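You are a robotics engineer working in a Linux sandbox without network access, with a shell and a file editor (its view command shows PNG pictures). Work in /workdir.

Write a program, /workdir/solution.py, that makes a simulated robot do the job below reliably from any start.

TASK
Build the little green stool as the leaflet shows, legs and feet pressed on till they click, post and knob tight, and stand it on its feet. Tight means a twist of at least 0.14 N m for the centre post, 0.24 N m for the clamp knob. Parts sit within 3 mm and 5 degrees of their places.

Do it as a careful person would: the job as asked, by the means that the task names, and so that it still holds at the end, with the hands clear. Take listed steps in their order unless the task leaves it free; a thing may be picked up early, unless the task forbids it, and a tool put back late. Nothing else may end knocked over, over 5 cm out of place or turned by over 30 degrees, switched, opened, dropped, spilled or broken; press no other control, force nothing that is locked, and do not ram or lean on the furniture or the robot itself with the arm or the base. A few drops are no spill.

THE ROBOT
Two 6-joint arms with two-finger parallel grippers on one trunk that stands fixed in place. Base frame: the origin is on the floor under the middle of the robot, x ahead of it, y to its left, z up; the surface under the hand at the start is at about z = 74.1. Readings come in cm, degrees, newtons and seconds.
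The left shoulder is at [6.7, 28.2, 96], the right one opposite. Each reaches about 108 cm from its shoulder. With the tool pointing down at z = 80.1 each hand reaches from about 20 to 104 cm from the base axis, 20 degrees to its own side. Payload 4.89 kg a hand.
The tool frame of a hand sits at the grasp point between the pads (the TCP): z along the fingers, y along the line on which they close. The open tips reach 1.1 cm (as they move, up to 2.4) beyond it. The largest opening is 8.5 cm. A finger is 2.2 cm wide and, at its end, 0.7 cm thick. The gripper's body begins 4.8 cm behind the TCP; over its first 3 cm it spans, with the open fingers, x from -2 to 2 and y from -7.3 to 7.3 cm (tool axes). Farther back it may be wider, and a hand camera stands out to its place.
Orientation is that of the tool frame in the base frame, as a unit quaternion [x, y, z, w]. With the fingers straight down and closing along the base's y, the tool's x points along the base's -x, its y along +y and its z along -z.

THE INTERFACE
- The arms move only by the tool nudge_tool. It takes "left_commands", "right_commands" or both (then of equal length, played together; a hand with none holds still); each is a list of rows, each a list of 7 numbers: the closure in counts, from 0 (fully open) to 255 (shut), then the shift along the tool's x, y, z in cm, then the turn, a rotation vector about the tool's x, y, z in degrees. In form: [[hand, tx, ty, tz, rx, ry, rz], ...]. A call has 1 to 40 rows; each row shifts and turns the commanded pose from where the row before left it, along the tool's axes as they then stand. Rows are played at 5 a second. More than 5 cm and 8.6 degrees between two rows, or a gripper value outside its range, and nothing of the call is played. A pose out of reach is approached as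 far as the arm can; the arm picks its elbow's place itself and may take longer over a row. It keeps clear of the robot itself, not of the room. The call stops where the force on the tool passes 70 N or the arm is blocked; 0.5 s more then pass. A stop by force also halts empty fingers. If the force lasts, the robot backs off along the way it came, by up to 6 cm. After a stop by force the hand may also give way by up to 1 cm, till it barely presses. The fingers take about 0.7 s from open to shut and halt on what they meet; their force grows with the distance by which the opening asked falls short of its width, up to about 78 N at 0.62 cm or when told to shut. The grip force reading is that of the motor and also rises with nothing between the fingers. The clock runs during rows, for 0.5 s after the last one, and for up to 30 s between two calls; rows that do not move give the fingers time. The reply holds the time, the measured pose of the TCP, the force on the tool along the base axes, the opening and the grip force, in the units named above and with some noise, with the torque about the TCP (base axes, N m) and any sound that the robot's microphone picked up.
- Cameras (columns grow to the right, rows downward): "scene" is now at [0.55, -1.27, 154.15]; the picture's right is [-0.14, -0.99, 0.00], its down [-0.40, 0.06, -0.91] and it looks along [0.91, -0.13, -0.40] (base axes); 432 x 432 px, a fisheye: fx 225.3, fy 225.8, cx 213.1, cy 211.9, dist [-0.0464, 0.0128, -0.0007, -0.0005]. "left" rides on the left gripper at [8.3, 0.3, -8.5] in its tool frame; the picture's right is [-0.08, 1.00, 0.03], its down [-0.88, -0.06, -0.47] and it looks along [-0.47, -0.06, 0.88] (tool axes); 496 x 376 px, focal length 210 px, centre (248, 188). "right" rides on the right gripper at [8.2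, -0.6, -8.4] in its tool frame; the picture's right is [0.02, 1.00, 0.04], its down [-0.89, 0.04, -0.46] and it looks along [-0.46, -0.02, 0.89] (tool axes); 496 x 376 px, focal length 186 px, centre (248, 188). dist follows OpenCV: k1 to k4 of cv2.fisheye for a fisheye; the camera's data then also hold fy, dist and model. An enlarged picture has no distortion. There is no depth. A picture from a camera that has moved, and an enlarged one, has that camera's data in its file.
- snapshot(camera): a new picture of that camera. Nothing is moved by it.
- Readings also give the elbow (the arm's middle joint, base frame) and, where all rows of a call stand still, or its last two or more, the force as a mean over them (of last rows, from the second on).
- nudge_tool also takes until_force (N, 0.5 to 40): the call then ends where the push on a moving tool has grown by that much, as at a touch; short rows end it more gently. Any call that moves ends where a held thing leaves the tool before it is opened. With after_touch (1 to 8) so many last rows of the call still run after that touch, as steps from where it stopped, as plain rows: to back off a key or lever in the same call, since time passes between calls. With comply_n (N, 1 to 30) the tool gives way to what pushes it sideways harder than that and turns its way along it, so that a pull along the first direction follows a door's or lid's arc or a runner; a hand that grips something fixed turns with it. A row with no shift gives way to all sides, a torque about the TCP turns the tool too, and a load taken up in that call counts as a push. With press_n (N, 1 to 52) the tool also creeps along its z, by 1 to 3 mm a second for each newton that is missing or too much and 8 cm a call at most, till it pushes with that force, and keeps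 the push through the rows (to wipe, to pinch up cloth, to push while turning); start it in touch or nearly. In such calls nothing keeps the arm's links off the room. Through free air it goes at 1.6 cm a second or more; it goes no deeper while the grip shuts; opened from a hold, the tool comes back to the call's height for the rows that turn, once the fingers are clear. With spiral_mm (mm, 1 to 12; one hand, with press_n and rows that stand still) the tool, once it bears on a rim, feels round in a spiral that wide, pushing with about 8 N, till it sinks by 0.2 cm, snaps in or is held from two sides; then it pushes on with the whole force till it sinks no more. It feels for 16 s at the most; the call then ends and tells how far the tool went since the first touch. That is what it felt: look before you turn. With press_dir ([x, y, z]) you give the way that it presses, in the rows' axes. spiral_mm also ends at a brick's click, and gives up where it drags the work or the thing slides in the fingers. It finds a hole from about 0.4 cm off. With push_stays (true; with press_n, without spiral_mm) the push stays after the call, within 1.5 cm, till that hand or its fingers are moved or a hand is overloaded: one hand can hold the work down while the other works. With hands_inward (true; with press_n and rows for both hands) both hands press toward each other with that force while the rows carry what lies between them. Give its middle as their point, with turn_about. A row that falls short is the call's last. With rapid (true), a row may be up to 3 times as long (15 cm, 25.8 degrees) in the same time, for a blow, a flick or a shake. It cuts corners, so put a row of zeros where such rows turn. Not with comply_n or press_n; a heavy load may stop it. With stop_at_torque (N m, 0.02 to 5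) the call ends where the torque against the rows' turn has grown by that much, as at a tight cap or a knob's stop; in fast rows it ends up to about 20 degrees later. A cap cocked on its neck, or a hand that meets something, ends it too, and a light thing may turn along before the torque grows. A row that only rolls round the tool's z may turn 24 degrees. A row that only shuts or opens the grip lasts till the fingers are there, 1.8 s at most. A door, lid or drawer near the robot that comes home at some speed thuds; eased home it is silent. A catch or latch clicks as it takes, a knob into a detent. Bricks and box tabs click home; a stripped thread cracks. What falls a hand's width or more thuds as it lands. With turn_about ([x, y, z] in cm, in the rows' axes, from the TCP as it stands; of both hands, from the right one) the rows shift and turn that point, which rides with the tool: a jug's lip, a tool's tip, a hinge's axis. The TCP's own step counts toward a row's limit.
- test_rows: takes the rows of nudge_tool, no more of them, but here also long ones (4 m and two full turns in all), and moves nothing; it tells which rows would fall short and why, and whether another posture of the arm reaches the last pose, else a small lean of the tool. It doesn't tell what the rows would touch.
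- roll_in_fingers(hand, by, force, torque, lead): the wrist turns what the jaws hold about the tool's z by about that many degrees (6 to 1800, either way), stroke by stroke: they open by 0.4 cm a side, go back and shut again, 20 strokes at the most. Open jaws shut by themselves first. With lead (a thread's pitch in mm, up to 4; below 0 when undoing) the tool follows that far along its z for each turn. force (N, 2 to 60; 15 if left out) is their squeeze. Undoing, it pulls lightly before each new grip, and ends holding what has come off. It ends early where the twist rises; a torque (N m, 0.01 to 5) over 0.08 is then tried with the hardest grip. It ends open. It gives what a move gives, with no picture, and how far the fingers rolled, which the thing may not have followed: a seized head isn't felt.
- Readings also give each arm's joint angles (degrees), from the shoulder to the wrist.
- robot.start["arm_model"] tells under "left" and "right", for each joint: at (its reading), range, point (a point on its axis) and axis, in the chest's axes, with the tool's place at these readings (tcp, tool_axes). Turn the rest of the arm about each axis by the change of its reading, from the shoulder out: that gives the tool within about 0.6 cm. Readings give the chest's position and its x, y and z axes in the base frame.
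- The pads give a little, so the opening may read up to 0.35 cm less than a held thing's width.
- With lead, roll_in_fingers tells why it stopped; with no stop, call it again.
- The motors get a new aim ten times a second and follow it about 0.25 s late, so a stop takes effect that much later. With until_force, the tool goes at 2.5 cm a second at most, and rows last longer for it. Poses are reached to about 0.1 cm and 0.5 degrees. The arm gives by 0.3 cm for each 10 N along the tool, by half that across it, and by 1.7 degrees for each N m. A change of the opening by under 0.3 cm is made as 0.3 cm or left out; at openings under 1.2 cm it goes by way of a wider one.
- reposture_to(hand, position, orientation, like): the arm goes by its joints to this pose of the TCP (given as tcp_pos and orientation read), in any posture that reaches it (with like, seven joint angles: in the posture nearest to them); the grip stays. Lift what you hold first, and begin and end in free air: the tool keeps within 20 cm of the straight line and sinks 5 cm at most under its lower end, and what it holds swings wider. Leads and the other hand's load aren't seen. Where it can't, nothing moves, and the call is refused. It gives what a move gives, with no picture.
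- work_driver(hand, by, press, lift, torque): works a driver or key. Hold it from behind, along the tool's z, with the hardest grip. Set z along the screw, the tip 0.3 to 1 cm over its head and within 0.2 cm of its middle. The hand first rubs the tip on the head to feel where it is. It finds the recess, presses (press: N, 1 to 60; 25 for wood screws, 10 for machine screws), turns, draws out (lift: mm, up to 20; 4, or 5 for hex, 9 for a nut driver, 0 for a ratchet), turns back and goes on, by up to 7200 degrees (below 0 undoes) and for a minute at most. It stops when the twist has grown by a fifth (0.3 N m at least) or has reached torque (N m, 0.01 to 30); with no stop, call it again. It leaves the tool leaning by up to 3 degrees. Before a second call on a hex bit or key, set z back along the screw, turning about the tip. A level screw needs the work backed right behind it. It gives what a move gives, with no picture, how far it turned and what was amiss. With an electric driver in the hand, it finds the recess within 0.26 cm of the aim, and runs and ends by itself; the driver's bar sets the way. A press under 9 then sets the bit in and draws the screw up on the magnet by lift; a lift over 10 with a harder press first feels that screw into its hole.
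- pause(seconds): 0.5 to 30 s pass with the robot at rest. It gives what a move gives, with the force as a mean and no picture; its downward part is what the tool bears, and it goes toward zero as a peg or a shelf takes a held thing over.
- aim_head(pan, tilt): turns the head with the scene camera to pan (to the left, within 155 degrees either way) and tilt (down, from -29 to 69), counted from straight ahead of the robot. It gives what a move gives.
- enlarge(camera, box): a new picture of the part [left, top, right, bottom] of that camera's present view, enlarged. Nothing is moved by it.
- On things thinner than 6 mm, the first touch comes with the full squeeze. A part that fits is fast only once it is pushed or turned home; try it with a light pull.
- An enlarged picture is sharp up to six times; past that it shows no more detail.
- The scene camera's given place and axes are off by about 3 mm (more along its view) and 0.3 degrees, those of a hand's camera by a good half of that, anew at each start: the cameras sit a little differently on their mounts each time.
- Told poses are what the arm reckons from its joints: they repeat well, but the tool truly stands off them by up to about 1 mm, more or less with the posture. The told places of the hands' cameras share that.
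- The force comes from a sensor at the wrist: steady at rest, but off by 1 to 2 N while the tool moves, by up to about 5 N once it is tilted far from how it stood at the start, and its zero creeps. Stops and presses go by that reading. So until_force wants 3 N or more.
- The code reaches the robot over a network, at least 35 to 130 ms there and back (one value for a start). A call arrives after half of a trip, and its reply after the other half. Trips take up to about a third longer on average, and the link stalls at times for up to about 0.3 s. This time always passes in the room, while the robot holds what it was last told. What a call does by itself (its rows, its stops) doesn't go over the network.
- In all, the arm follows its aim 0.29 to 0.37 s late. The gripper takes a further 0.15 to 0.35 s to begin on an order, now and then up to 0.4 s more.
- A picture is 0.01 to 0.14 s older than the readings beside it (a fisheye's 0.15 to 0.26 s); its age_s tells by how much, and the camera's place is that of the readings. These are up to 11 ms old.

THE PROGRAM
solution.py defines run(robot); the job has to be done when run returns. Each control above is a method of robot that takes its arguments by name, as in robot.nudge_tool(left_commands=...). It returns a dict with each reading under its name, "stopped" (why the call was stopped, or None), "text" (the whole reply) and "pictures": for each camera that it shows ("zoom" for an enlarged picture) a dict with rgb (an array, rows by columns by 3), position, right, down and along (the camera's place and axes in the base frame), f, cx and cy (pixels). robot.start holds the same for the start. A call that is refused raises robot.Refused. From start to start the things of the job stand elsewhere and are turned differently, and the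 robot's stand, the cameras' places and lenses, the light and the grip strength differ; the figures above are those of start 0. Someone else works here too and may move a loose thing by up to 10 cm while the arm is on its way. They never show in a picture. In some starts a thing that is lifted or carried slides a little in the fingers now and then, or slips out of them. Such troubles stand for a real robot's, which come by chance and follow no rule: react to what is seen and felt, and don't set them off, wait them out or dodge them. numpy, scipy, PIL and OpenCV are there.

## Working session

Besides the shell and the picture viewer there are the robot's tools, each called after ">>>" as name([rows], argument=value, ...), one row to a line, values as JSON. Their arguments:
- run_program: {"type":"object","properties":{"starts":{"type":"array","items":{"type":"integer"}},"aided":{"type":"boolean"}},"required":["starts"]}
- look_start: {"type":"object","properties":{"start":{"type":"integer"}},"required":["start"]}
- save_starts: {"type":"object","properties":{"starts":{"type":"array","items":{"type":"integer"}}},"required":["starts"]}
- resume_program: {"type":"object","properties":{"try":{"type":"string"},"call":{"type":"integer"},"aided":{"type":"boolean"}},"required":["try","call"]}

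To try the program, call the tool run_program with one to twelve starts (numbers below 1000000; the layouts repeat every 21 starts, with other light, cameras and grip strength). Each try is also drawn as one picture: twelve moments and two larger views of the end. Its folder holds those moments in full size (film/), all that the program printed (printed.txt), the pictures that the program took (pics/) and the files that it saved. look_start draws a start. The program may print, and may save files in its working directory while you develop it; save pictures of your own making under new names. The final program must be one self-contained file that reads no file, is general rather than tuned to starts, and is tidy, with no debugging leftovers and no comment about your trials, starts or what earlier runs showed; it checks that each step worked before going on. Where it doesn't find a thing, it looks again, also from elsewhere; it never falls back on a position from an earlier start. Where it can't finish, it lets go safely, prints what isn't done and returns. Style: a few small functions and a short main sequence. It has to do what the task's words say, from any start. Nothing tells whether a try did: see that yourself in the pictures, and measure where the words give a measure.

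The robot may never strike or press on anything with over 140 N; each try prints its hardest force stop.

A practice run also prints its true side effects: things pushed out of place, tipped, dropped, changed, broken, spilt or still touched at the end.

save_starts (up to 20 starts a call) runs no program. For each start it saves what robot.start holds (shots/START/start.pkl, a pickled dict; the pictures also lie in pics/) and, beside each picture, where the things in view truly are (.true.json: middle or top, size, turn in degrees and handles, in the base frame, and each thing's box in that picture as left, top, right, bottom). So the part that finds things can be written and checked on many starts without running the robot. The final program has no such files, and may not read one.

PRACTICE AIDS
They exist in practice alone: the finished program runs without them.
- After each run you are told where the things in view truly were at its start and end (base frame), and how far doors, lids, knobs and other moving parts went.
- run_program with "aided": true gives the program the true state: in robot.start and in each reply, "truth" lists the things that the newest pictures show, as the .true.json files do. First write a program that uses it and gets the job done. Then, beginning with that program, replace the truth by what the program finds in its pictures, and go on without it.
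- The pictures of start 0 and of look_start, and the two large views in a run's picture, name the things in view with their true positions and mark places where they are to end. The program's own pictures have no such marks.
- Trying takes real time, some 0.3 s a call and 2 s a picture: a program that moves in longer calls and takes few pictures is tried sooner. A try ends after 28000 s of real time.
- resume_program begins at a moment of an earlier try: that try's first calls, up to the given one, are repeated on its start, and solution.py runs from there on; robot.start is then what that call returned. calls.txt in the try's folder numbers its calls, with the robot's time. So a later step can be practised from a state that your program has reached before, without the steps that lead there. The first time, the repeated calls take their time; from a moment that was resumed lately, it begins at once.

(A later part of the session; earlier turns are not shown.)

```bash
cd /workdir && cat src/80_steps.py
```

```text
# ---------------------------------------------------------------- handling

def pinch(arm, width):
    """Closes lightly on something soft, by degrees, till the grip is steady."""
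    forces = [0.0]
    for squeeze in (-0.2, 0.3, 0.3) + (0.62,) * 8:
        if min(forces[-2:]) < 7.5 or np.ptp(forces[-2:]) > 3:
            arm.grip(width - squeeze)
            forces.append(0.0 if arm.rig.state['stopped'] else arm.reading('gripper_force'))


def close_on(arm, part):
    """Shuts the fingers without a jolt, and checks that they have the part. Returns it as it is held.

    A rubber foot is only pinched. A post or leg that lay askew between the pads may stay so.
    """
    skew = abs(part.axis @ arm.pose[:3, 1])
    width = (LENGTH if part.kind in CAPS and skew > 0.8 else WIDTH)[part.kind] * part.scale
    if part.kind == 'foot':
        pinch(arm, width)
    else:
        for opening in (width + 0.3, width, 0):
            arm.grip(opening)
        if arm.rig.state['stopped']:  # The fingers have rebounded.
            arm.grip()
    excess = arm.reading('opening') - width
    if arm.empty or not -0.45 * width < excess < 0.27 + 4 * skew * (part.kind in RODS):
        raise Failed(f'the {arm.name} hand missed the {part.kind}')
    return gripped(part, arm.pose, max(excess - 0.1, 0) / 2.8)


def reach_round(bench, arm, part, T):
    """Brings the open fingers down round a part, nudging it to their middle if they stop short.

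    What still stops them is noted as a snag, and they go back the way they came.
    """
    arm.move(backed(T, 5.5 if part.upright and LENGTH[part.kind] > 5 else 3.7))
    if arm.feel(T, 5, 0.4) and 0.6 < apart(arm.pose, T) < 2.6:
        arm.rise(0.2)
        for width in (WIDTH[part.kind] + 0.3, arm.width):
            arm.grip(width)
        arm.feel(T, 9)
    if apart(arm.pose, T) > 0.8:
        tips = [(0, side * (arm.width / 2 + 0.35), tip_reach(arm.width)) for side in (-1, 1)]
        bench.snags += [Part('snag', pose(tip), 1.0) for tip in placed(arm.pose, tips)]
        arm.move(backed(T, 7.5), step=1.2)
        raise Failed(f'the fingers met something beside the {part.kind}')


def pick(bench, parts, places=()):
    """Lifts one of these parts off the table, and returns the arm that holds it."""
    part, arm, T, width = choose_grasp(bench.arms, parts, bench.things + bench.snags, places)
    if part is not bench.stray:
        arm.width = max(width, 6.5)
        part = bench.inspect(arm, part, T)
        part, arm, T, width = choose_grasp(bench.arms, [part], bench.things + bench.snags, places)
    arm.width = width
    bench.go(arm, backed(T, 7.5))
    reach_round(bench, arm, part, T)
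    arm.held = close_on(arm, part)
    bench.loose, bench.snags = [other for other in bench.loose if other is not part], []
    for at in bench.seat.vacant(part.kind) if places else ():
        if apart(part.pose, bench.seat.place(at)) < 1.5 and holds_fast(bench, arm):
            bench.seat.fitted += ((part.kind, at),)
            arm.release()
            raise Failed(f'the {part.kind} was taken for loose, but it is fast in its place')
    way_out = [moved(arm.pose, Z), backed(moved(arm.pose, Z), 9)] if part is bench.stray else [moved(arm.pose, 4 * Z)]
    arm.move(*map(arm.drawn_in, way_out), step=1.2)
    return arm


def set_down(bench, arm):
    """Lowers the load onto a free spot till the table bears it, lets go and draws back. Returns it as it lies."""
    T = choose_spot(arm, arm.held, arm.pose, bench.things)
    bench.go(arm, moved(T, 2.5 * Z))
    arm.feel(moved(T, -0.8 * Z), 4 + 3 * (arm.held.kind == 'seat'), 0.2)
    part = arm.held.carried(arm.pose)
    if part.kind == 'seat':
        bench.seat = settled(part, bench.table)
    else:
        bench.loose.append(part)
    arm.release()
    arm.move(backed(arm.pose, 5))
    return part


def make_safe(bench):
    """Lays a leg on the table that would roll off the insert at the least jolt."""
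    legs, bench.teetering = bench.teetering, []
    set_down(bench, pick(bench, legs))


def hemmed_in(part, seat):
    """Whether a part lies on the table so hard against the seat that no finger fits between them."""
    local = placed(inverse(seat.pose), np.vstack(part.bodies())) / seat.scale
    return -0.7 < (np.abs(local[:, :2]) - (11.5, 9)).max(1).min() < 1.2 and local[:, 2].min() < 1.2


def shift_seat(bench):
    """Moves the seat away from a part that is due, or nearer if it is too far to be worked on from above."""
    def remoteness(seat):
        return max(np.hypot(*(seat.point(at) - bench.rig.right.base)[:2]) for at in seat.vacant('foot'))

    hemmed = [part for part in bench.find(bench.seat.due) if hemmed_in(part, bench.seat)]
    if hemmed or (remoteness(bench.seat) > 86 and bench.stray not in bench.loose):
        try:
            seat, arm, T, _ = choose_grasp(bench.arms, [bench.seat], bench.things, ())
            goal = choose_spot(arm, gripped(seat, T), T, bench.others)
        except Failed:
            return
        if hemmed or remoteness(seat) - remoteness(seat.carried(goal @ inverse(T))) > 2.5:
            set_down(bench, pick(bench, [bench.seat]))


def hand_over(bench, giver, places):
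    """Passes the load to the other hand, which takes it from another side."""
    taker = giver.other

    def second_grasp():
        options = [(0.1 * rank + 3 * (not can_fit(taker, gripped(giver.held, T), places)), T)
                   for rank, T in enumerate(second_grasps(giver.held))]
        return cheapest(options, lambda T: 0, f'hand the {giver.held.kind} over')[0]

    T = choose_meeting(giver, second_grasp(), bench.seat, bench.others)
    bench.go(giver, moved(T, max(bench.lift(giver, T), bench.lift(taker, taker.unwound(T @ second_grasp()))) * Z))
    taker.width = WIDTH[giver.held.kind] + SLACK
    bench.travel({taker: backed(taker.unwound(giver.pose @ second_grasp()), 9)})
    bench.review_load(giver, [bench.eyes[taker]])
    T = taker.unwound(giver.pose @ second_grasp())
    taker.move(backed(T, 5.5))
    if taker.feel(T, 8, 0.5):
        raise Failed('the hands did not meet as planned')
    taker.held = close_on(taker, giver.held.carried(giver.pose))
    giver.release()
    giver.move(backed(giver.pose, 6))
    return taker


def fetch(bench, kind):
    """Gets a part of this kind into a hand, held so that it can be fitted."""
    places = [bench.seat.place(at) for at in bench.seat.vacant(kind)]
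    arm = next((arm for arm in bench.arms if arm.held), None) or pick(bench, bench.find(kind), places)
    for _ in range(6):
        bench.review_load(arm)
        if can_fit(arm, arm.held, places):
            return arm
        if second_grasps(arm.held):
            arm = hand_over(bench, arm, places)
        else:
            arm = pick(bench, [set_down(bench, arm)], places)
    raise Failed(f'no good hold on the {kind} was found')


# ---------------------------------------------------------------- fitting

# How far above its place a part first meets what it goes onto, and the twist that makes it tight (N m).
LEAD = dict(post=1.55, leg=3.2, brace=6.25, knob=1.0, foot=1.45)
TIGHT = dict(post=0.14, knob=0.24)
STROKE = 320
TAPS = [radius * turn(Z, yaw) @ X for radius in (0.2, 0.4) for yaw in (0, 60, -60, 120, -120, 180)]


def line_up(bench, arm, at):
    """Holds the load just over its place, after a look at both. Returns the tool's pose with the load home."""
    kind, obstacles = arm.held.kind, Obstacles(bench.things)
    hover = (LEAD[kind] + 1.5) * Z

    def in_view(T):
        across = T[:2, 0]
        return abs(across @ unit(T[:2, 3])) + across @ (T[:3, 3] - bench.seat.middle)[:2] / 20

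    def wound_up(T):
        return abs(arm.posture(T)[0][3] - arm.side * STROKE / 2) / 30

    def surcharge(T):
        return obstacles.arm_cost(arm, [moved(T, Z), moved(T, hover)], WIDTH[kind] + SLACK)

    def best(cost):
        options = [(cost(T), T) for T in fitting_poses(arm.held, bench.seat.place(at))]
        return cheapest(options, surcharge, f'fit the {kind}')[0]

    bench.go(arm, moved(best(in_view), hover))
    bench.review_load(arm)
    if kind in TIGHT:
        bench.go(arm, moved(best(wound_up), hover))
    bench.review_seat(arm)
    home = best(lambda T: angle(T[:3, 0], arm.pose[:3, 0]))
    arm.move(moved(home, (LEAD[kind] + 0.7) * Z))
    arm.tare()
    return home


def enter(arm, home, taps=()):
    """Lowers the load, and tells whether it went in. On a rim it taps at these offsets, then feels round."""
    rim = home[2, 3] + LEAD[arm.held.kind] - min(1.2, 0.4 * LEAD[arm.held.kind])
    arm.feel(moved(home, -0.3 * Z), 5, 0.25)
    for aside in taps:
        if arm.pose[2, 3] > rim:
            arm.move(moved(arm.pose, 0.4 * Z), moved(home, aside + (arm.pose[2, 3] + 0.4 - home[2, 3]) * Z))
            arm.feel(moved(home, aside - 0.3 * Z), 5, 0.25)
    if arm.pose[2, 3] > rim:
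        arm.press(12, spiral_mm=6)
    return arm.pose[2, 3] < rim


def holds_fast(bench, arm):
    """Lifts the load a little, and tells whether the seat comes along. If it slid in the fingers, it is tried anew."""
    arm.ease()
    low = arm.pose
    arm.move(moved(low, 1.2 * Z), step=0.5)
    seen = fit(bench.seat.carried(pose(0.5 * Z)), bench.seat_views(arm), (0.5, 0.5, 1, 2, 2, 5), 1.3)
    arm.feel(low, 9, 0.3)
    if seen.quality < 0.42:
        arm.release()
        raise Failed('the seat has shifted')
    lifted = (seen.pose @ inverse(bench.seat.pose) @ low - low)[2, 3] > 0.45
    return lifted or (apart(arm.pose, low) > 0.4 and holds_fast(bench, arm))


def stroke(arm, held, force):
    """Turns a part clockwise as far as the wrist goes, and tells whether its twist stopped that."""
    count = int(np.clip((arm.side * arm.posture(arm.pose)[0][3] + STROKE / 2) / 8, 1, 40))
    return arm.press(force, [arm.row(spin=-8 * held.axis)] * count, turn_about=held.middle.tolist(),
                     stop_at_torque=0.8 * TIGHT[held.kind])


def screw_on(bench, arm, home):
    """Sets the load on its stud and turns it once round. Tells whether the thread has caught."""
    if arm.held.kind == 'knob':
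        arm.feel(home, 4, 0.2)
    elif not enter(arm, home, TAPS):
        return False
    stroke(arm, arm.held, 10)
    return holds_fast(bench, arm)


def comes_tight(arm, kind):
    """Twists on by degrees, pushing ever harder, and tells whether the twist gets well past the one asked."""
    twist = 0.0
    for force in np.linspace(10, 24, 18):
        if twist < 1.8 * TIGHT[kind]:
            arm.press(force, [arm.row(), arm.row(spin=1.3 * Z)] + [arm.row()] * 3)
            twist = max(twist, arm.strain[1])
    return twist > 1.25 * TIGHT[kind]


def tighten(bench, kind):
    """Screws a part down, stroke by stroke, till it is tight. The push keeps the seat from turning along."""
    part = Part(kind, bench.seat.place(STEPS[kind][0]), bench.seat.scale)
    T = pose(part.point(GRIP[kind][0] * Z) + (TIPS + 0.2) * Z, DOWN)
    arm = min(bench.arms, key=lambda arm: apart(arm.pose, T) + 100 * (not arm.reaches(T, 1)))
    arm.width = WIDTH[kind] + SLACK
    T = arm.rolls(T, arm.side * STROKE / 2)[-1]
    bench.go(arm, backed(T, 5))
    if arm.feel(T, 5, 0.5):
        raise Failed(f'the fingers did not get round the {kind}')
    if arm.grip() < 1.5:
        bench.seat.fitted = bench.seat.fitted[:-1]
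        raise Failed(f'the {kind} is not in its place')
    for _ in range(12):
        arm.tare()
        tight = stroke(arm, close_on(arm, part), 16) and comes_tight(arm, kind)
        arm.ease()
        arm.release()
        if tight:
            bench.tight.add(kind)
            return arm.move(backed(arm.pose, 5))
        arm.move(*arm.rolls(pose(T[:3, 3], frame(-Z, arm.pose[:3, 0])), arm.side * STROKE / 2))
    raise Failed(f'the {kind} does not come tight')


def push_top(arm, part):
    """Pushes on a part's top with the shut fingertips, and a little harder if it does not click."""
    clicks = arm.rig.clicks
    edge = [-np.clip(8 * arm.pose[2, 0], -1, 1), 0, tip_reach(0)]
    top = moved(arm.pose, part.point(LENGTH[part.kind] * Z) - placed(arm.pose, edge))
    arm.move(moved(top, 1.5 * Z))
    arm.grip()
    if arm.feel(moved(top, -0.5 * Z)):
        arm.press(52)
        if arm.rig.clicks == clicks:
            arm.rise(-0.45)
        arm.ease()
    arm.move(moved(top, 1.5 * Z))


def press_on(bench, arm, home):
    """Presses the load on till it clicks: a leg in the fingers, a foot or a stubborn leg by its top."""
    clicks, part = arm.rig.clicks, arm.held.carried(home)
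    if not enter(arm, home):
        return False
    for force in (30, 52):
        if part.kind == 'leg' and arm.rig.clicks == clicks:
            arm.press(force)
    if arm.rig.clicks == clicks:
        arm.ease()
        arm.release()
        push_top(arm, part)
    if arm.rig.clicks > clicks:
        return True
    arm.grip(WIDTH[part.kind] + SLACK)
    arm.feel(home)
    arm.held = close_on(arm, part)
    return holds_fast(bench, arm)


def lay_on(_, arm, home):
    """Lowers the brace over the legs, and tells whether it is down on the post."""
    return enter(arm, home) and arm.pose[2, 3] < home[2, 3] + 0.7


FASTEN = dict(post=screw_on, leg=press_on, brace=lay_on, knob=screw_on, foot=press_on)


def mount(bench, kind):
    """Fetches one part and fits it, at the vacant place that the other arm would reach worst."""
    if not bench.loads:
        shift_seat(bench)
    arm = fetch(bench, kind)
    at = max((at for at in bench.seat.vacant(kind) if can_fit(arm, arm.held, [bench.seat.place(at)])),
             key=lambda at: np.linalg.norm(bench.seat.point(at) - arm.other.base))
    for _ in range(3):
        done = FASTEN[kind](bench, arm, line_up(bench, arm, at))
        bench.seat.fitted += ((kind, at),) * bool(done)
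        arm.ease()
        if done and arm.held:
            arm.release()
        arm.move(moved(arm.pose, (4 if done else 1.5) * Z))
        if done:
            return
    if kind == 'foot':  # Its ends look much alike: one that won't go on may be upside down.
        arm.held = arm.held.reversed()
    elif kind == 'knob':
        set_down(bench, arm)
    raise Failed(f'the {kind} did not go on')


def quarter_turn(bench):
    """Lays the stool on its side, or rolls it from there onto its feet and lets it down on an open finger."""
    arm, grip, carried, rolled = choose_quarter_turn(bench.arms, bench.seat, bench.others)
    arm.width, width, poses = 4.8, WIDTH['leg'] if bench.seat.upright else 2.4, guiding(rolled, grip)
    bench.go(arm, backed(bench.seat.pose @ grip, 5))
    bench.review_seat(arm)
    if arm.feel(bench.seat.pose @ grip, 6, 0.5) or abs(arm.grip() - width) > 0.5:
        raise Failed(f'the {arm.name} hand missed the stool')
    arm.held = bench.seat.at(inverse(grip))
    arm.move(*(stage.pose @ grip for stage in carried), step=1.0)
    arm.feel(moved(poses[0], -0.8 * Z), 7, 0.2)
    for start, goal in zip(poses, poses[1:4]):
        arm.press(6, arm.rows([goal], 0.7, start))
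    arm.release()
    bench.seat = rolled[-1]
    for T, opening in zip(poses[4:], (6.6, OPEN)):  # The rim would jam between the fingers as it comes level.
        arm.move(T, step=0.8)
        arm.grip(opening)
    arm.move(backed(poses[-1], 5), step=0.8)
    bench.survey(VANTAGES[0])


# ---------------------------------------------------------------- the job

def free_hands(bench, keep_parts=False):
    """Opens the empty hands and draws them back, and sets down what the others hold."""
    for arm in bench.arms:
        if not arm.held and arm.pose[2, 3] < bench.table + 32:
            arm.release()
            arm.move(arm.drawn_in(backed(arm.pose, 6)))
    for arm in bench.arms:
        if arm.held and (arm.held.kind == 'seat' or not keep_parts):
            set_down(bench, arm)


def remaining(bench):
    """What is still to be done, in the leaflet's order: a name, a step and its arguments."""
    steps = [] if bench.calibrated else [('find the parts', Bench.calibrate)]
    steps += [('take a leg off the edge of the insert', make_safe)] if bench.teetering else []
    for kind in STEPS:
        steps += [(f'fit a {kind}', mount, kind)] * len(bench.seat.vacant(kind))
        if kind in TIGHT and kind not in bench.tight:
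            steps.append((f'tighten the {kind}', tighten, kind))
    if bench.seat.axis[2] > -0.9:
        return steps + [('stand the stool on its feet', quarter_turn)]
    return steps + ([] if bench.seat.quality else [('see that the stool stands', Bench.survey)])


def wind_up(bench):
    """Lets go of everything, clears the hands away and tells how far the job got."""
    for _ in range(2):
        for step in (free_hands, Bench.park):
            with contextlib.suppress(Failed):
                step(bench)
    undone = ', '.join(name for name, *_ in remaining(bench))
    print(f'Not done: {undone}.' if undone else 'The stool is built and stands on its feet.')


def run(robot):
    bench, mishaps = Bench(Rig(robot)), 0
    for _ in range(50):
        if not remaining(bench) or mishaps > 8:
            break
        try:
            if mishaps:
                free_hands(bench, keep_parts=mishaps != 4)
                if bench.calibrated:
                    bench.take_stock()
            for _, step, *arguments in remaining(bench)[:1]:
                step(bench, *arguments)
            mishaps = 0
        except (Failed, np.linalg.LinAlgError, cv2.error) as mishap:
            print(f'Mishap: {mishap}.')
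            mishaps += 1
    wind_up(bench)
```

```bash
cd /workdir && cat src/70_bench.py src/55_stray.py
```

```text
# ---------------------------------------------------------------- the bench

VANTAGES = (82, 24, 108), (70, 34, 112), (88, 17, 112)
ROUGH = (2, 2, 1, 0, 0, 5)
BERTH = 11  # A thing may have been moved by nearly this much since it was seen.


class Bench:
    """What is known of the table and the things on it, and the looks that keep it up to date."""

    def __init__(self, rig):
        rig.call('aim_head', pan=0, tilt=42)
        self.rig, self.arms, self.vantages = rig, rig.arms, itertools.cycle(VANTAGES)
        self.scene, self.eyes = Camera(rig, 'scene'), {arm: Camera(rig, arm.name, arm) for arm in rig.arms}
        self.centre, self.table = np.array([82.0, -7.0, 75.0]), 74.1
        self.seat, self.fixed, self.loose, self.snags = Part('seat', pose(self.centre), 1.0), [], [], []
        self.calibrated, self.tight, self.stray, self.teetering = False, set(), None, []

    @property
    def others(self):
        return self.fixed + self.loose

    @property
    def things(self):
        return self.others + [self.seat] * all(load.kind != 'seat' for load in self.loads)

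    @property
    def loads(self):
        return [arm.held.carried(arm.pose) for arm in self.arms if arm.held]

    def lift(self, arm, T):
        """How far a pose has to be raised for the arm and its load to pass well clear of all things."""
        load = arm.held.carried(T).solids() if arm.held else []
        balls = np.vstack([arm.balls(T, arm.width)] + [np.insert(body[::3], 3, 0, axis=1) for body in load])
        floor = self.table + (4 if self.fixed else 17)
        tops = np.vstack([body for part in self.things if part.kind != 'leaflet' for body in part.solids()])
        tops = tops[tops[:, 2] > floor]
        beyond = np.linalg.norm(balls[:, None, :2] - tops[:, :2], axis=2) - balls[:, 3:] - BERTH
        heights = (tops[:, 2] - (1.2 if load else 0.4) * np.maximum(beyond, 0)).max(1, initial=floor)
        lack = (heights + 2.5 - balls @ (0, 0, 1, -1)).max()
        return lack * (lack > 0.5)

    def travel(self, goals):
        goals = {arm: goal for arm, goal in goals.items() if np.abs(arm.pose - goal).max() > 0.2}
        if goals:
            self.rig.play({arm: arm.travel_rows(goal, self.lift) for arm, goal in goals.items()})
        for arm, goal in goals.items():
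            arm.check(goal)

    def go(self, arm, goal):
        """Takes one hand to a pose, with the other out of its way."""
        if apart(arm.pose, goal) < 3 and np.abs(arm.pose - goal)[:3, :3].max() < 0.25:
            return arm.move(goal)
        self.travel({arm.other: arm.other.rest})
        self.travel({arm: goal})

    def park(self):
        self.travel({arm: arm.rest for arm in self.arms})

    def overview(self, vantage):
        """Views of the whole table, from the head and from both hands."""
        (x, y, z), middle = vantage, self.centre[1]
        lookouts = {arm: arm.drawn_in(pose([x, middle + y * arm.side, z], frame(0.45 * arm.side * Y - Z, arm.side * Y)))
                    for arm in self.arms}
        self.travel({arm: lookouts[arm] if arm.held else arm.rest for arm in self.arms})
        views = [self.scene.look(self.loads, [80, middle + 27 * arm.side, self.table], 33) for arm in self.arms]
        for arm in self.arms:
            arm.width = arm.width if arm.held else OPEN
        self.travel(lookouts)
        return views + [eye.look(self.loads) for eye in self.eyes.values()]

    def circle(self, point, *window):
        """Views of a point from all round."""
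        views = []
        for arm, yaws in zip(self.arms, ((70, -70), (-110, 0, 110))):
            for yaw in yaws:
                self.go(arm, arm.drawn_in(pose(point, turn(Z, yaw)) @ pose([-6, 0, 20 if yaw else 26], DOWN)))
                views.append(self.eyes[arm].look((), *window))
        return views

    def feel_table(self):
        """The table's height, from a touch on one of the seat's sockets."""
        obstacles = Obstacles(self.others)
        poses = [pose(self.seat.point([*socket, 3.6]) + TIPS * Z, turn(Z, yaw) @ DOWN)
                 for socket in SOCKETS for yaw in range(0, 360, 30)]
        arm, T = cheapest([(np.linalg.norm(T[:3, 3] - arm.base) / 20, arm, T) for T in poses for arm in self.arms],
                          lambda arm, T: obstacles.arm_cost(arm, [T, backed(T, 3)], 3), 'touch the seat')
        arm.width = 3.0
        self.go(arm, backed(T, 2.5))
        if not arm.feel(backed(T, -1.2), 5, 0.2):
            raise Failed('the seat was not felt where it was seen')
        height = self.table + arm.pose[2, 3] - T[2, 3] - 0.1
        arm.move(backed(T, 9))
        if apart(self.seat.pose, self.review_seat(arm).pose) > 0.9:
            raise Failed('the seat was moved before it was felt')
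        return height

    def calibrate(self):
        """Finds the seat, and by it the parts' size, the table's height and the cameras' errors."""
        views = self.overview(next(self.vantages))
        guesses = Survey(views, self.table, 1.0).guesses('seat')
        if not guesses:
            raise Failed('the seat is not to be seen')
        seat = fit(guesses[0][1], views, ROUGH, 1.5, calibrate=True)
        views += self.circle(seat.middle)
        seat = fit(seat, views, ROUGH, calibrate=True)
        if seat.quality < 0.5:
            raise Failed('the views of the seat do not agree')
        self.seat, self.centre, self.table = seat, self.centre if self.fixed else seat.middle, seat.pose[2, 3]
        self.survey(VANTAGES[0])
        self.table = seat.pose[2, 3] = self.feel_table()
        self.seat = fit(seat, views, ON_TABLE, 0.6, calibrate=True)
        self.survey(VANTAGES[0])
        self.teetering = [part for part in self.loose for thing in self.fixed if teeters(part, thing)]
        self.calibrated = True

    def survey(self, vantage=None):
        """Finds everything on the table anew."""
        search = Survey(self.overview(vantage or next(self.vantages)), self.table, self.seat.scale)
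        self.seat = search.find_seat(self.seat)
        if not self.calibrated:
            with search.without([self.seat]):
                self.fixed = search.surroundings(self.centre)
        self.loose = search.find_loose(self.seat, self.fixed, [load.kind for load in self.loads])

    def take_stock(self):
        """Finds everything anew. A part that is due, but not plainly seen on the table, is sought on the seat."""
        self.survey()
        seat, kind = self.seat, self.seat.due
        plain = [part for part in self.loose if part.quality > 0.22 and np.hypot(*(part.middle - seat.middle)[:2]) > 14]
        if kind and not self.loads and sum(part.kind == kind for part in plain) < len(seat.vacant(kind)):
            views = self.circle(seat.centre, seat.point(5 * Z), 20)
            self.park()
            views.append(self.scene.look((), seat.point(5 * Z), 22))
            self.stray = Cloud(kind, views, seat, self.fixed + plain).find()
            if self.stray:
                self.loose = [part for part in self.loose if gap(part, self.stray) > 1.9] + [self.stray]

    def find(self, kind):
        """The loose parts of a kind, or only the stray one. They are looked for from several places if need be."""
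        for _ in VANTAGES:
            parts = [part for part in self.loose if part.kind == kind]
            if parts:
                return [self.stray] if self.stray in parts else parts
            self.survey()
        raise Failed(f'no {kind} is to be seen')

    def close_up(self, camera, part):
        """An enlarged view of a part, in which the other things of its colour are hidden."""
        radius = 2.3 + np.linalg.norm(np.vstack(part.bodies()) - part.centre, axis=1).max()
        others = self.others if part.kind == 'seat' else self.things + self.seat.fittings()
        alike = [other for other in others if other is not part and TINT.get(other.kind) is TINT[part.kind]]
        return camera.look(alike, part.centre, radius)

    def inspect(self, arm, part, grasp):
        """Two close looks at a part, on the way to taking it."""
        views, aside = [], backed(grasp, 14) @ pose(6 * Y * np.sign((arm.base - grasp[:3, 3]) @ grasp[:3, 1]))
        aside = arm.drawn_in(moved(aside, self.lift(arm, aside) * Z))
        for T in (aside, backed(grasp, 7.5)):
            self.go(arm, T)
            views.append(self.close_up(self.eyes[arm], part))
        seen = refined(part, views, 1.3)
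        if fit(seen, views[1:], np.full(6, 0.02), 0.2).quality < 0.3:
            raise Failed(f'the {part.kind} is no longer where it was seen')
        self.seat, *self.loose = (seen if known is part else known for known in [self.seat] + self.loose)
        return seen

    def review_load(self, arm, helpers=()):
        """Looks at how the load lies in the fingers."""
        load = arm.held.carried(arm.pose)
        views = [self.close_up(camera, load) for camera in (self.eyes[arm], self.scene, *helpers)]
        for view in views:
            view.lenient = load.kind == 'post'  # It is no longer white in the fingers' shade.
        margin = 0.19 if load.kind == 'post' else 0.06
        tilt, skew = (1, 0.1 + 10 * abs(arm.held.axis[1])) if load.kind in RODS else (0.3, 0.1)
        doubt = np.array((0.2, 0.2, 0.2, 2, 2, 2) if load.kind == 'brace' else (0.02, 0.12, 0.15, tilt, skew, 0))
        seen = fit(load, views, doubt, 0.8)
        for droop in (0, 20, -20, 40, -40, 60, -60):
            if not droop or (load.kind in RODS and seen.quality < 0.42):
                other = fit(arm.held.carried(arm.pose @ pose(axes=turn(Y, droop))), views, 7 * doubt, 2.2)
                seen = other if other.quality > seen.quality + margin + abs(droop) / 500 else seen
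        if seen.quality > 0.32:
            arm.held = seen.carried(inverse(arm.pose))

    def seat_views(self, arm):
        return [self.eyes[arm].look(self.loads), self.scene.look(self.loads, self.seat.centre, 18)]

    def review_seat(self, arm):
        """Looks at where the seat is now, past a hand and its load."""
        seat = refined(self.seat, self.seat_views(arm), 1.5)
        if seat.quality < 0.3:
            raise Failed('the seat is no longer where it was seen')
        self.seat = seat
        return seat


class Cloud:
    """The space on and round the seat that shows a kind's colour from all sides, for finding what fell there."""

    STEP = 0.5

    def __init__(self, kind, views, seat, others):
        self.views, self.model = views, Part(kind, pose(-Z * LENGTH[kind] / 2 * seat.scale), seat.scale)
        self.corner = seat.pose[:3, 3] - (22, 22, 0)
        points, least, seen = self.corner + self.STEP * np.moveaxis(np.indices((88, 88, 50)), 0, -1), 1, 0
        for view, colour in zip(views, Survey(views, self.corner[2], seat.scale).colours):
            pixels, image = view.project(points.reshape(88, -1, 3)), likeness(colour, TINT[kind]) * view.clear
            view.hide([body for part in seat.fittings() for body in part.solids()])
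            view.lenient = True
            least = np.minimum(least, 1 - view.sample((1 - image) * view.clear, pixels))
            seen = seen + view.sample(image, pixels)
        self.filled = (least * ramp(seen, 1.5, 2.5)).reshape(points.shape[:3])
        points, size = points[self.filled > 0], np.linalg.norm(np.ptp(np.vstack(self.model.solids()), axis=0))
        unknown = [Hulls(part.solids()).clearance(points) > (3 if part.kind == 'leaflet' else 0.2)
                   for part in [seat] + others]
        self.filled[self.filled > 0] *= np.all(unknown, axis=0) & (Hulls(seat.solids()).clearance(points) < size)

    def guesses(self):
        """Scores and poses at which the part's shape fills the cloud best, from a random search."""
        random, model = np.random.default_rng(0), self.model
        spread = np.abs(np.vstack(model.solids())).max(0) + 1.5
        probes = random.uniform(-spread, spread, (3000, 3))
        depth = Hulls(model.solids()).clearance(probes)
        probes = np.vstack([probes[depth < -0.1][:100], probes[np.abs(depth - 1) < 0.4][:100]])

        def scores(places, turns):
            points = places[:, :, None] + Rotation.from_quat(turns).as_matrix() @ probes.T
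            cells = np.moveaxis(points - self.corner[:, None], 1, 0) / self.STEP
            return ndimage.map_coordinates(self.filled, cells, order=1) @ np.repeat([0.01, -0.007], 100)

        cells = np.argwhere(self.filled >= self.filled.max() / 2)
        places, turns = self.corner + self.STEP * random.choice(cells, 20000), unit(random.normal(size=(20000, 4)))
        best = np.argsort(-scores(places, turns))[:40]
        for size in np.geomspace(1.5, 0.1, 14):
            places, turns = (np.repeat(old[best], 50, axis=0) for old in (places, turns))
            jolts = size * random.normal(size=(2000, 7)) * (np.arange(2000)[:, None] % 50 / 50)
            places, turns = places + jolts[:, :3], unit(turns + jolts[:, 3:] / spread.max())
            rated = scores(places, turns)
            best = rated.reshape(40, 50).argmax(1) + 50 * np.arange(40)
        return [(rated[i], model.carried(pose(places[i], Rotation.from_quat(turns[i]).as_matrix()))) for i in best]

    def find(self):
        """The part, if it is there. A leg has the seat's colour, so its edges have to show well."""
        fitted = [(score, refined(part, self.views)) for score, part in self.guesses() if score > 0.12]
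        score, part = max(fitted + [(0, self.model)], key=lambda pair: pair[0] * pair[1].quality ** 2)
        least_merit, least_quality = (0.3, 0.45) if part.kind == 'leg' else (0.06, 0)
        if score * part.quality > least_merit and part.quality > least_quality:
            return refined(part, self.views, 0.6)
        return None
```

```bash
cd /workdir && sh b.sh && cat src/90_debug.py
```

```text
import time as _time
_LOG = open('log.txt', 'w')
np.set_printoptions(precision=2, suppress=True, linewidth=220)
def log(*a): print(*a, file=_LOG, flush=True)
_call = Rig.call
_T0 = _time.time()
def _logged(s, name, **k):
    s.n = getattr(s, 'n', 0) + 1
    try:r = _call(s, name, **k)
    except Failed:
        log('  #%d'%s.n,'FAILED',*[s.state[h+x] for h in('left','right') for x in('_tcp_pos','_opening','_gripper_force')]);raise
    extra = [l for l in r['text'].split('\n') if l and not l.startswith(('t:', 'left_', 'right_', 'left joints', 'right joints', 'chest', 'head pan'))]
    if name in ('snapshot', 'enlarge'):
        log('  #%d' % s.n, name, k['camera'])
    else:
        hs = [h for h in ('left', 'right') if h + '_commands' in k or k.get('hand') == h]
        log('  #%d' % s.n, 't%.0f' % r.get('t', 0), {a: b for a, b in k.items() if 'commands' not in a and a != 'press_dir'} or '',
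            *[f"{h[0].upper()}{len(k.get(h+'_commands',[]))} {r[h+'_tcp_pos']} F{r[h+'_contact_force']} Mz{r[h+'_moment'][2]} op{r[h+'_opening']}/{r[h+'_gripper_force']:.0f} q7={r[h+'_joint angles'][6]:.0f}" for h in hs],
            *[e[:160].split('; the commanded')[0] for e in extra])
    return r
Rig.call = _logged
_NAMES={'leg':'stool leg','post':'centre post','knob':'clamp knob','foot':'rubber foot','brace':'cross brace','seat':'stool seat'}
_TH={}
_l2=Rig.call
def _keep(s,name,**k):
    r=_l2(s,name,**k)
    if name in('snapshot','enlarge'):
        th=r.get('truth') or [];th=th['things'] if isinstance(th,dict) else th
        _TH.setdefault('l',[]).extend(th)
    else:_TH['l']=[]
    return r
Rig.call=_keep
def _err(p):
    m=p.middle+p.axis*1.15*p.scale*(p.kind=='post');ts=[t for t in _TH.get('l',[]) if t['name']==_NAMES.get(p.kind)]
    s=f'{p.kind} {p.middle} ax{p.axis} q{p.quality:.2f}'
    if ts:
        t=min(ts,key=lambda t:np.linalg.norm(m-t['centre']));s+=f" ERR{m-t['centre']} tilt{angle(p.axis,Z):.0f}/{t['tilt']}"
        if p.kind in('seat','brace'):s+=f" yaw{(heading(p.pose[:3,0])-t['yaw']+90)%180-90:.1f}"
    return s
def _wrap(owner,name,after=None):
    f=owner[name] if isinstance(owner,dict) else getattr(owner,name)
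    def w(*a,**k):
        if not after:log('==',name,*[x for x in a if isinstance(x,str)],'real %.0f'%(_time.time()-_T0))
        r=f(*a,**k)
        if after:after(r,*a)
        return r
    if isinstance(owner,dict):owner[name]=w
    else:setattr(owner,name,w)
_G=globals();_LF=[None]
for _n in 'mount pick set_down hand_over line_up quarter_turn free_hands tighten push_top'.split():_wrap(_G,_n)
def _draw(r,p,views,*a):_LF[0]=(r,views)
_wrap(_G,'fit',_draw)
def _save(b,tag,parts,views):
    ims=[]
    for v in views:
        im=np.clip(v.rgb[:,:,::-1]*1.2,0,255).astype('u1').copy()
        cv2.drawContours(im,cv2.findContours((v.clear<.5).astype('u1'),cv2.RETR_LIST,1)[0],-1,(255,255,0),1)
        for p in parts:
            for u in v.project(v.outline(p.bodies(),v.clear)[0]):cv2.circle(im,tuple(np.int32(u*8+4)),6,(255,0,255),-1,shift=3)
        ims.append(cv2.resize(im,(im.shape[1]*376//im.shape[0],376)))
    cv2.imwrite(f'v{b.rig.n:04d}_{tag}.jpg',np.hstack(ims))
_rl0=Bench.review_load
def _rl1(b,arm,*a):
    h=arm.held;_rl0(b,arm,*a)
    if h.kind=='post':_pk.dump(dict(views=[(v.told,v.focal,v.centre,v.rgb.astype('f2'),v.clear.astype('u1'),v.camera.error) for v in _LF[0][1]],before=_pp(h),after=_pp(arm.held),T=arm.pose),open('held%04d.pkl'%b.rig.n,'wb'))
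Bench.review_load=_rl1
def _rl(r,b,arm,*a):
    log('LOAD',_err(_LF[0][0]),'held',arm.held.pose[:3,3],arm.held.axis);_save(b,'load',[_LF[0][0]],_LF[0][1])
_wrap(Bench,'review_load',_rl)
def _rs(r,b,*a):log('SEAT',_err(b.seat));_save(b,'seat',[b.seat],_LF[0][1])
_wrap(Bench,'review_seat',_rs)
_HS=[0,0]
_wrap(_G,'unevenness',lambda r,*a:_HS.append(min(r,default=-1)))
def _in(r,b,*a):log('SEEN',_err(r),'q2 %.2f'%_LF[0][0].quality,('hole %.2f %.2f'%(_HS[-2],_HS[-1]))*(r.kind in CAPS));_save(b,'seen',[r],_LF[0][1])
_wrap(Bench,'inspect',_in)
def _sv(r,b,*a):
    log('SURVEY table %.2f scale %.3f'%(b.table,b.seat.scale),*['\n     '+_err(p) for p in [b.seat]+b.loose]);_save(b,'survey',b.fixed,_LF[0][1])
_wrap(Bench,'survey',_sv)
_B=[]
def _cl(r,c):
    b=_B[0];log('STRAY',r and _err(r));_save(b,'stray',[r] if r else [],c.views)
_wrap(Cloud,'find',_cl)
_ci=Cloud.__init__
def _cin(c,kind,views,seat,others):
    _pk.dump(dict(views=[(v.told,v.focal,v.centre,v.rgb.astype('f2'),v.clear.astype('u1'),v.camera.error) for v in views],seat=_pp(seat),fixed=list(map(_pp,others)),loose=[],table=seat.pose[2,3],truth=_TH['l']),open('lost%04d.pkl'%_B[0].rig.n,'wb'));_ci(c,kind,views,seat,others)
Cloud.__init__=_cin
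_wrap(_G,'choose_grasp',lambda r,*a:log('GRASP',r[1].name,r[0].kind,r[2][:3,3],r[2][:3,2],'w%.1f'%r[3],'held',gripped(r[0],r[2]).pose[:3,3]))
_wrap(_G,'line_up',lambda r,*a:log('HOME',r[:3,3]))
_print=print
def print(*a,**k):
    _print(*a,**k)
    if not k:log('PRINT',*a)
_wrap(_G,'holds_fast',lambda r,b,*a:(log('FAST',r,_err(_LF[0][0])),_save(b,'fast',[_LF[0][0]],_LF[0][1])))
import pickle as _pk,base64 as _b64
_rem=remaining
def _pp(p):return (p.kind,p.pose,p.scale,p.fitted)
def remaining(b):
    if not b.loads:_pk.dump(dict(seat=_pp(b.seat),fixed=list(map(_pp,b.fixed)),loose=list(map(_pp,b.loose)),tight=b.tight,table=b.table,centre=b.centre,calibrated=b.calibrated,err=[c.error for c in(b.scene,*b.eyes.values())],w=[a.width for a in b.arms]),open('state%04d.pkl'%b.rig.n,'wb'))
    return _rem(b)
_RESUME=None
def _init(r,b,*a):
    _B.append(b)
    if _RESUME:
        d=_pk.loads(_b64.b64decode(_RESUME))
        for c,e in zip((b.scene,*b.eyes.values()),d.pop('err')):c.error=e
        for arm,w in zip(b.arms,d.pop('w')):arm.width=w
        vars(b).update(d);b.seat=Part(*b.seat);b.fixed=[Part(*p) for p in b.fixed];b.loose=[Part(*p) for p in b.loose]
_wrap(Bench,'__init__',_init)
```

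>>> run_program(starts=[145,148,143])

```text
start 145: the program ran to its end; ended at 1182 s after 633 calls; force stops 0; side effects: none; picture: runs/060_start145/film.png
truly, at the start (base frame, cm): stool seat middle [87.8, -5.3, 75.9], turned -109.0 degrees; cross brace middle [87.0, -34.5, 75.8], turned -20.0 degrees; centre post middle [75.4, 22.9, 76.1], turned -52.0 degrees; stool leg middle [85.9, 30.2, 82.2], turned 153.0 degrees; stool leg middle [84.0, 35.8, 76.4], turned -177.0 degrees; stool leg middle [105.8, 25.2, 75.6], turned -106.0 degrees; stool leg middle [102.7, 32.6, 81.4], turned -146.0 degrees; clamp knob middle [89.1, 14.6, 75.7], turned 178.0 degrees; rubber foot middle [73.3, -24.9, 75.9], turned 84.0 degrees; rubber foot middle [67.1, -41.1, 75.9], turned 74.0 degrees; rubber foot middle [72.0, -30.1, 75.9], turned 117.0 degrees; rubber foot middle [70.2, -34.9, 75.9], turned 66.0 degrees; stool brace insert middle [80.5, -36.2, 74.7], turned -104.0 degrees; stool leg insert middle [85.5, 25.3, 75.6], turned -89.0 degrees
truly, at the end (base frame, cm): stool seat middle [85.9, -5.9, 88.2], turned -31.0 degrees; cross brace middle [85.9, -5.9, 80.5], turned 149.0 degrees; stool leg middle [81.7, 3.8, 82.1], turned -19.0 degrees; stool leg middle [90.2, -15.6, 82.1], turned -109.0 degrees; stool leg middle [96.5, -5.2, 82.1], turned 167.0 degrees; stool leg middle [75.3, -6.6, 82.1], turned -37.0 degrees; rubber foot middle [75.3, -6.6, 75.1], turned -20.0 degrees; rubber foot middle [90.2, -15.6, 75.1], turned -105.0 degrees; rubber foot middle [81.7, 3.8, 75.1], turned -68.0 degrees; rubber foot middle [96.5, -5.2, 75.1], turned 180.0 degrees
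Mishap: the seat is no longer where it was seen.
Mishap: the leg is no longer where it was seen.
The stool is built and stands on its feet.

start 148: the program ran to its end; ended at 1043 s after 613 calls; force stops 0; side effects: none; picture: runs/060_start148/film.png
truly, at the start (base frame, cm): stool seat middle [82.2, -6.9, 76.0], turned -79.0 degrees; cross brace middle [92.9, -42.0, 75.9], turned 1.0 degrees; centre post middle [81.4, 5.9, 75.5], turned 101.0 degrees; stool leg middle [71.1, 25.8, 76.5], turned -47.0 degrees; stool leg middle [71.1, 18.6, 76.5], turned -34.0 degrees; stool leg middle [91.0, 39.1, 75.7], turned 57.0 degrees; stool leg middle [99.0, 30.7, 75.7], turned -103.0 degrees; clamp knob middle [73.6, -46.5, 75.9], turned -45.0 degrees; rubber foot middle [75.5, 15.7, 76.1], turned 19.0 degrees; rubber foot middle [70.0, -35.3, 76.0], turned 121.0 degrees; rubber foot middle [95.7, -25.0, 75.3], turned -21.0 degrees; rubber foot middle [65.4, -46.3, 75.9], turned 44.0 degrees; stool leg insert middle [81.0, 21.1, 75.7], turned -77.0 degrees; stool brace insert middle [79.6, -37.1, 74.8], turned -86.0 degrees
truly, at the end (base frame, cm): stool seat middle [81.8, -8.1, 87.9], turned 170.0 degrees; cross brace middle [81.8, -8.2, 80.5], turned -10.0 degrees; stool leg middle [91.1, -3.8, 82.1], turned -97.0 degrees; stool leg middle [74.6, -0.8, 82.1], turned 67.0 degrees; stool leg middle [72.5, -12.5, 82.1], turned 16.0 degrees; stool leg middle [89.0, -15.5, 82.1], turned -106.0 degrees; rubber foot middle [89.0, -15.5, 75.3], turned -31.0 degrees; rubber foot middle [74.6, -0.8, 75.3], turned 128.0 degrees; rubber foot middle [72.5, -12.5, 75.3], turned -156.0 degrees; rubber foot middle [91.1, -3.8, 75.3], turned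 -73.0 degrees
The stool is built and stands on its feet.

start 143: the program ran to its end; ended at 1069 s after 588 calls; force stops 0; side effects: none; picture: runs/060_start143/film.png
truly, at the start (base frame, cm): stool seat middle [81.4, -22.6, 76.6], turned 6.0 degrees; cross brace middle [88.7, -65.0, 76.7], turned -155.0 degrees; centre post middle [72.4, 18.6, 76.9], turned 103.0 degrees; stool leg middle [80.4, 13.5, 77.1], turned -9.0 degrees; stool leg middle [75.3, -4.2, 76.9], turned -57.0 degrees; stool leg middle [100.6, 15.0, 76.3], turned -124.0 degrees; stool leg middle [103.0, 5.0, 76.3], turned 21.0 degrees; clamp knob middle [76.1, 7.1, 76.5], turned -60.0 degrees; rubber foot middle [69.3, -42.6, 75.9], turned -106.0 degrees; rubber foot middle [67.8, -59.2, 76.7], turned -88.0 degrees; rubber foot middle [77.0, -49.0, 76.7], turned 171.0 degrees; rubber foot middle [74.0, -53.5, 76.7], turned 127.0 degrees; stool brace insert middle [81.3, -56.8, 75.4], turned -117.0 degrees; stool leg insert middle [83.5, 6.1, 76.3], turned -101.0 degrees
truly, at the end (base frame, cm): stool seat middle [77.7, -21.6, 88.7], turned 25.0 degrees; cross brace middle [77.7, -21.6, 81.2], turned -155.0 degrees; stool leg middle [82.9, -12.5, 82.8], turned -99.0 degrees; stool leg middle [72.5, -30.7, 82.8], turned -97.0 degrees; stool leg middle [67.4, -19.8, 82.8], turned 63.0 degrees; rubber foot middle [67.4, -19.8, 75.9], turned -114.0 degrees; rubber foot middle [82.9, -12.5, 75.9], turned -31.0 degrees; rubber foot middle [72.5, -30.7, 75.9], turned 68.0 degrees
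The stool is built and stands on its feet.
```

```bash
cd /workdir && ls runs/059_start148 runs/059_start148/pics | head -30; cat runs/059_start148/printed.txt; head -c 1500 runs/059_start148/calls.txt; wc runs/059_start148/calls.txt
```

```text
runs/059_start148:
calls.txt
film
film.png
pics
printed.txt
solution.py

runs/059_start148/pics:
000_left.json
000_left.png
000_right.json
000_right.png
000_scene.json
000_scene.png
002_scene.json
002_scene.png
003_left.json
003_left.png
004_right.json
004_right.png
006_zoom.json
006_zoom.png
007_zoom.json
007_zoom.png
010_left.json
010_left.png
011_right.json
011_right.png
015_left.json
Mishap: the seat is no longer where it was seen.
The stool is built and stands on its feet.
1 1.1 s aim_head
2 1.1 s snapshot
3 1.2 s snapshot
4 1.3 s snapshot
5 3.6 s nudge_tool
6 3.7 s enlarge
7 3.8 s enlarge
8 7.3 s nudge_tool
9 7.3 s snapshot
10 7.4 s snapshot
11 11.3 s nudge_tool
12 14.9 s nudge_tool
13 15.0 s snapshot
14 18.1 s nudge_tool
15 18.2 s snapshot
16 21.9 s nudge_tool
17 26.1 s nudge_tool
18 26.2 s snapshot
19 28.9 s nudge_tool
20 29.0 s snapshot
21 31.6 s nudge_tool
22 31.7 s snapshot
23 35.7 s nudge_tool
24 35.8 s enlarge
25 36.0 s enlarge
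26 39.4 s nudge_tool
27 39.5 s snapshot
28 39.6 s snapshot
29 47.4 s nudge_tool
30 50.4 s nudge_tool
31 53.9 s nudge_tool
32 55.7 s nudge_tool
33 55.8 s snapshot
34 55.9 s enlarge
35 59.3 s nudge_tool
36 59.4 s enlarge
37 59.5 s enlarge
38 62.8 s nudge_tool
39 62.9 s snapshot
40 63.0 s snapshot
41 71.7 s nudge_tool
42 74.3 s nudge_tool
43 74.4 s enlarge
44 76.1 s nudge_tool
45 76.2 s enlarge
46 77.3 s nudge_tool
47 78.5 s nudge_tool
48 81.2 s nudge_tool
49 82.5 s nudge_tool
50 83.9 s nudge_tool
51 85.2 s nudge_tool
52 86.8 s nudge_tool
53 89.2 s nudge_tool
54 92.8 s nudge_tool
55 94.3 s nudge_tool
56 95.7 s nudge_tool
57 98.9 s nudge_tool
58 99.0 s enlarge
59 100.7 s nudge_tool
60 100.8 s enlarge
61 105.8 s nudge_tool
62 109.4 s nudge_tool
63 110.7 s nudge_tool
64 113.3 s nudge_tool
65 114.6 s nudge_tool
66 116.0 s nudge_tool
67 117.3 s nudge_tool
68 118.9 s nudge_tool
69 119.0 s enlarge
70 119.1 s enlarge
71 122.5 s nudge_tool
72 126.4 s nudge_tool
73 126.5 s enlarge
74 126.6 s enlarge
75 126.7 s enlarge
76 128.  668  2672 14773 runs/059_start148/calls.txt
```

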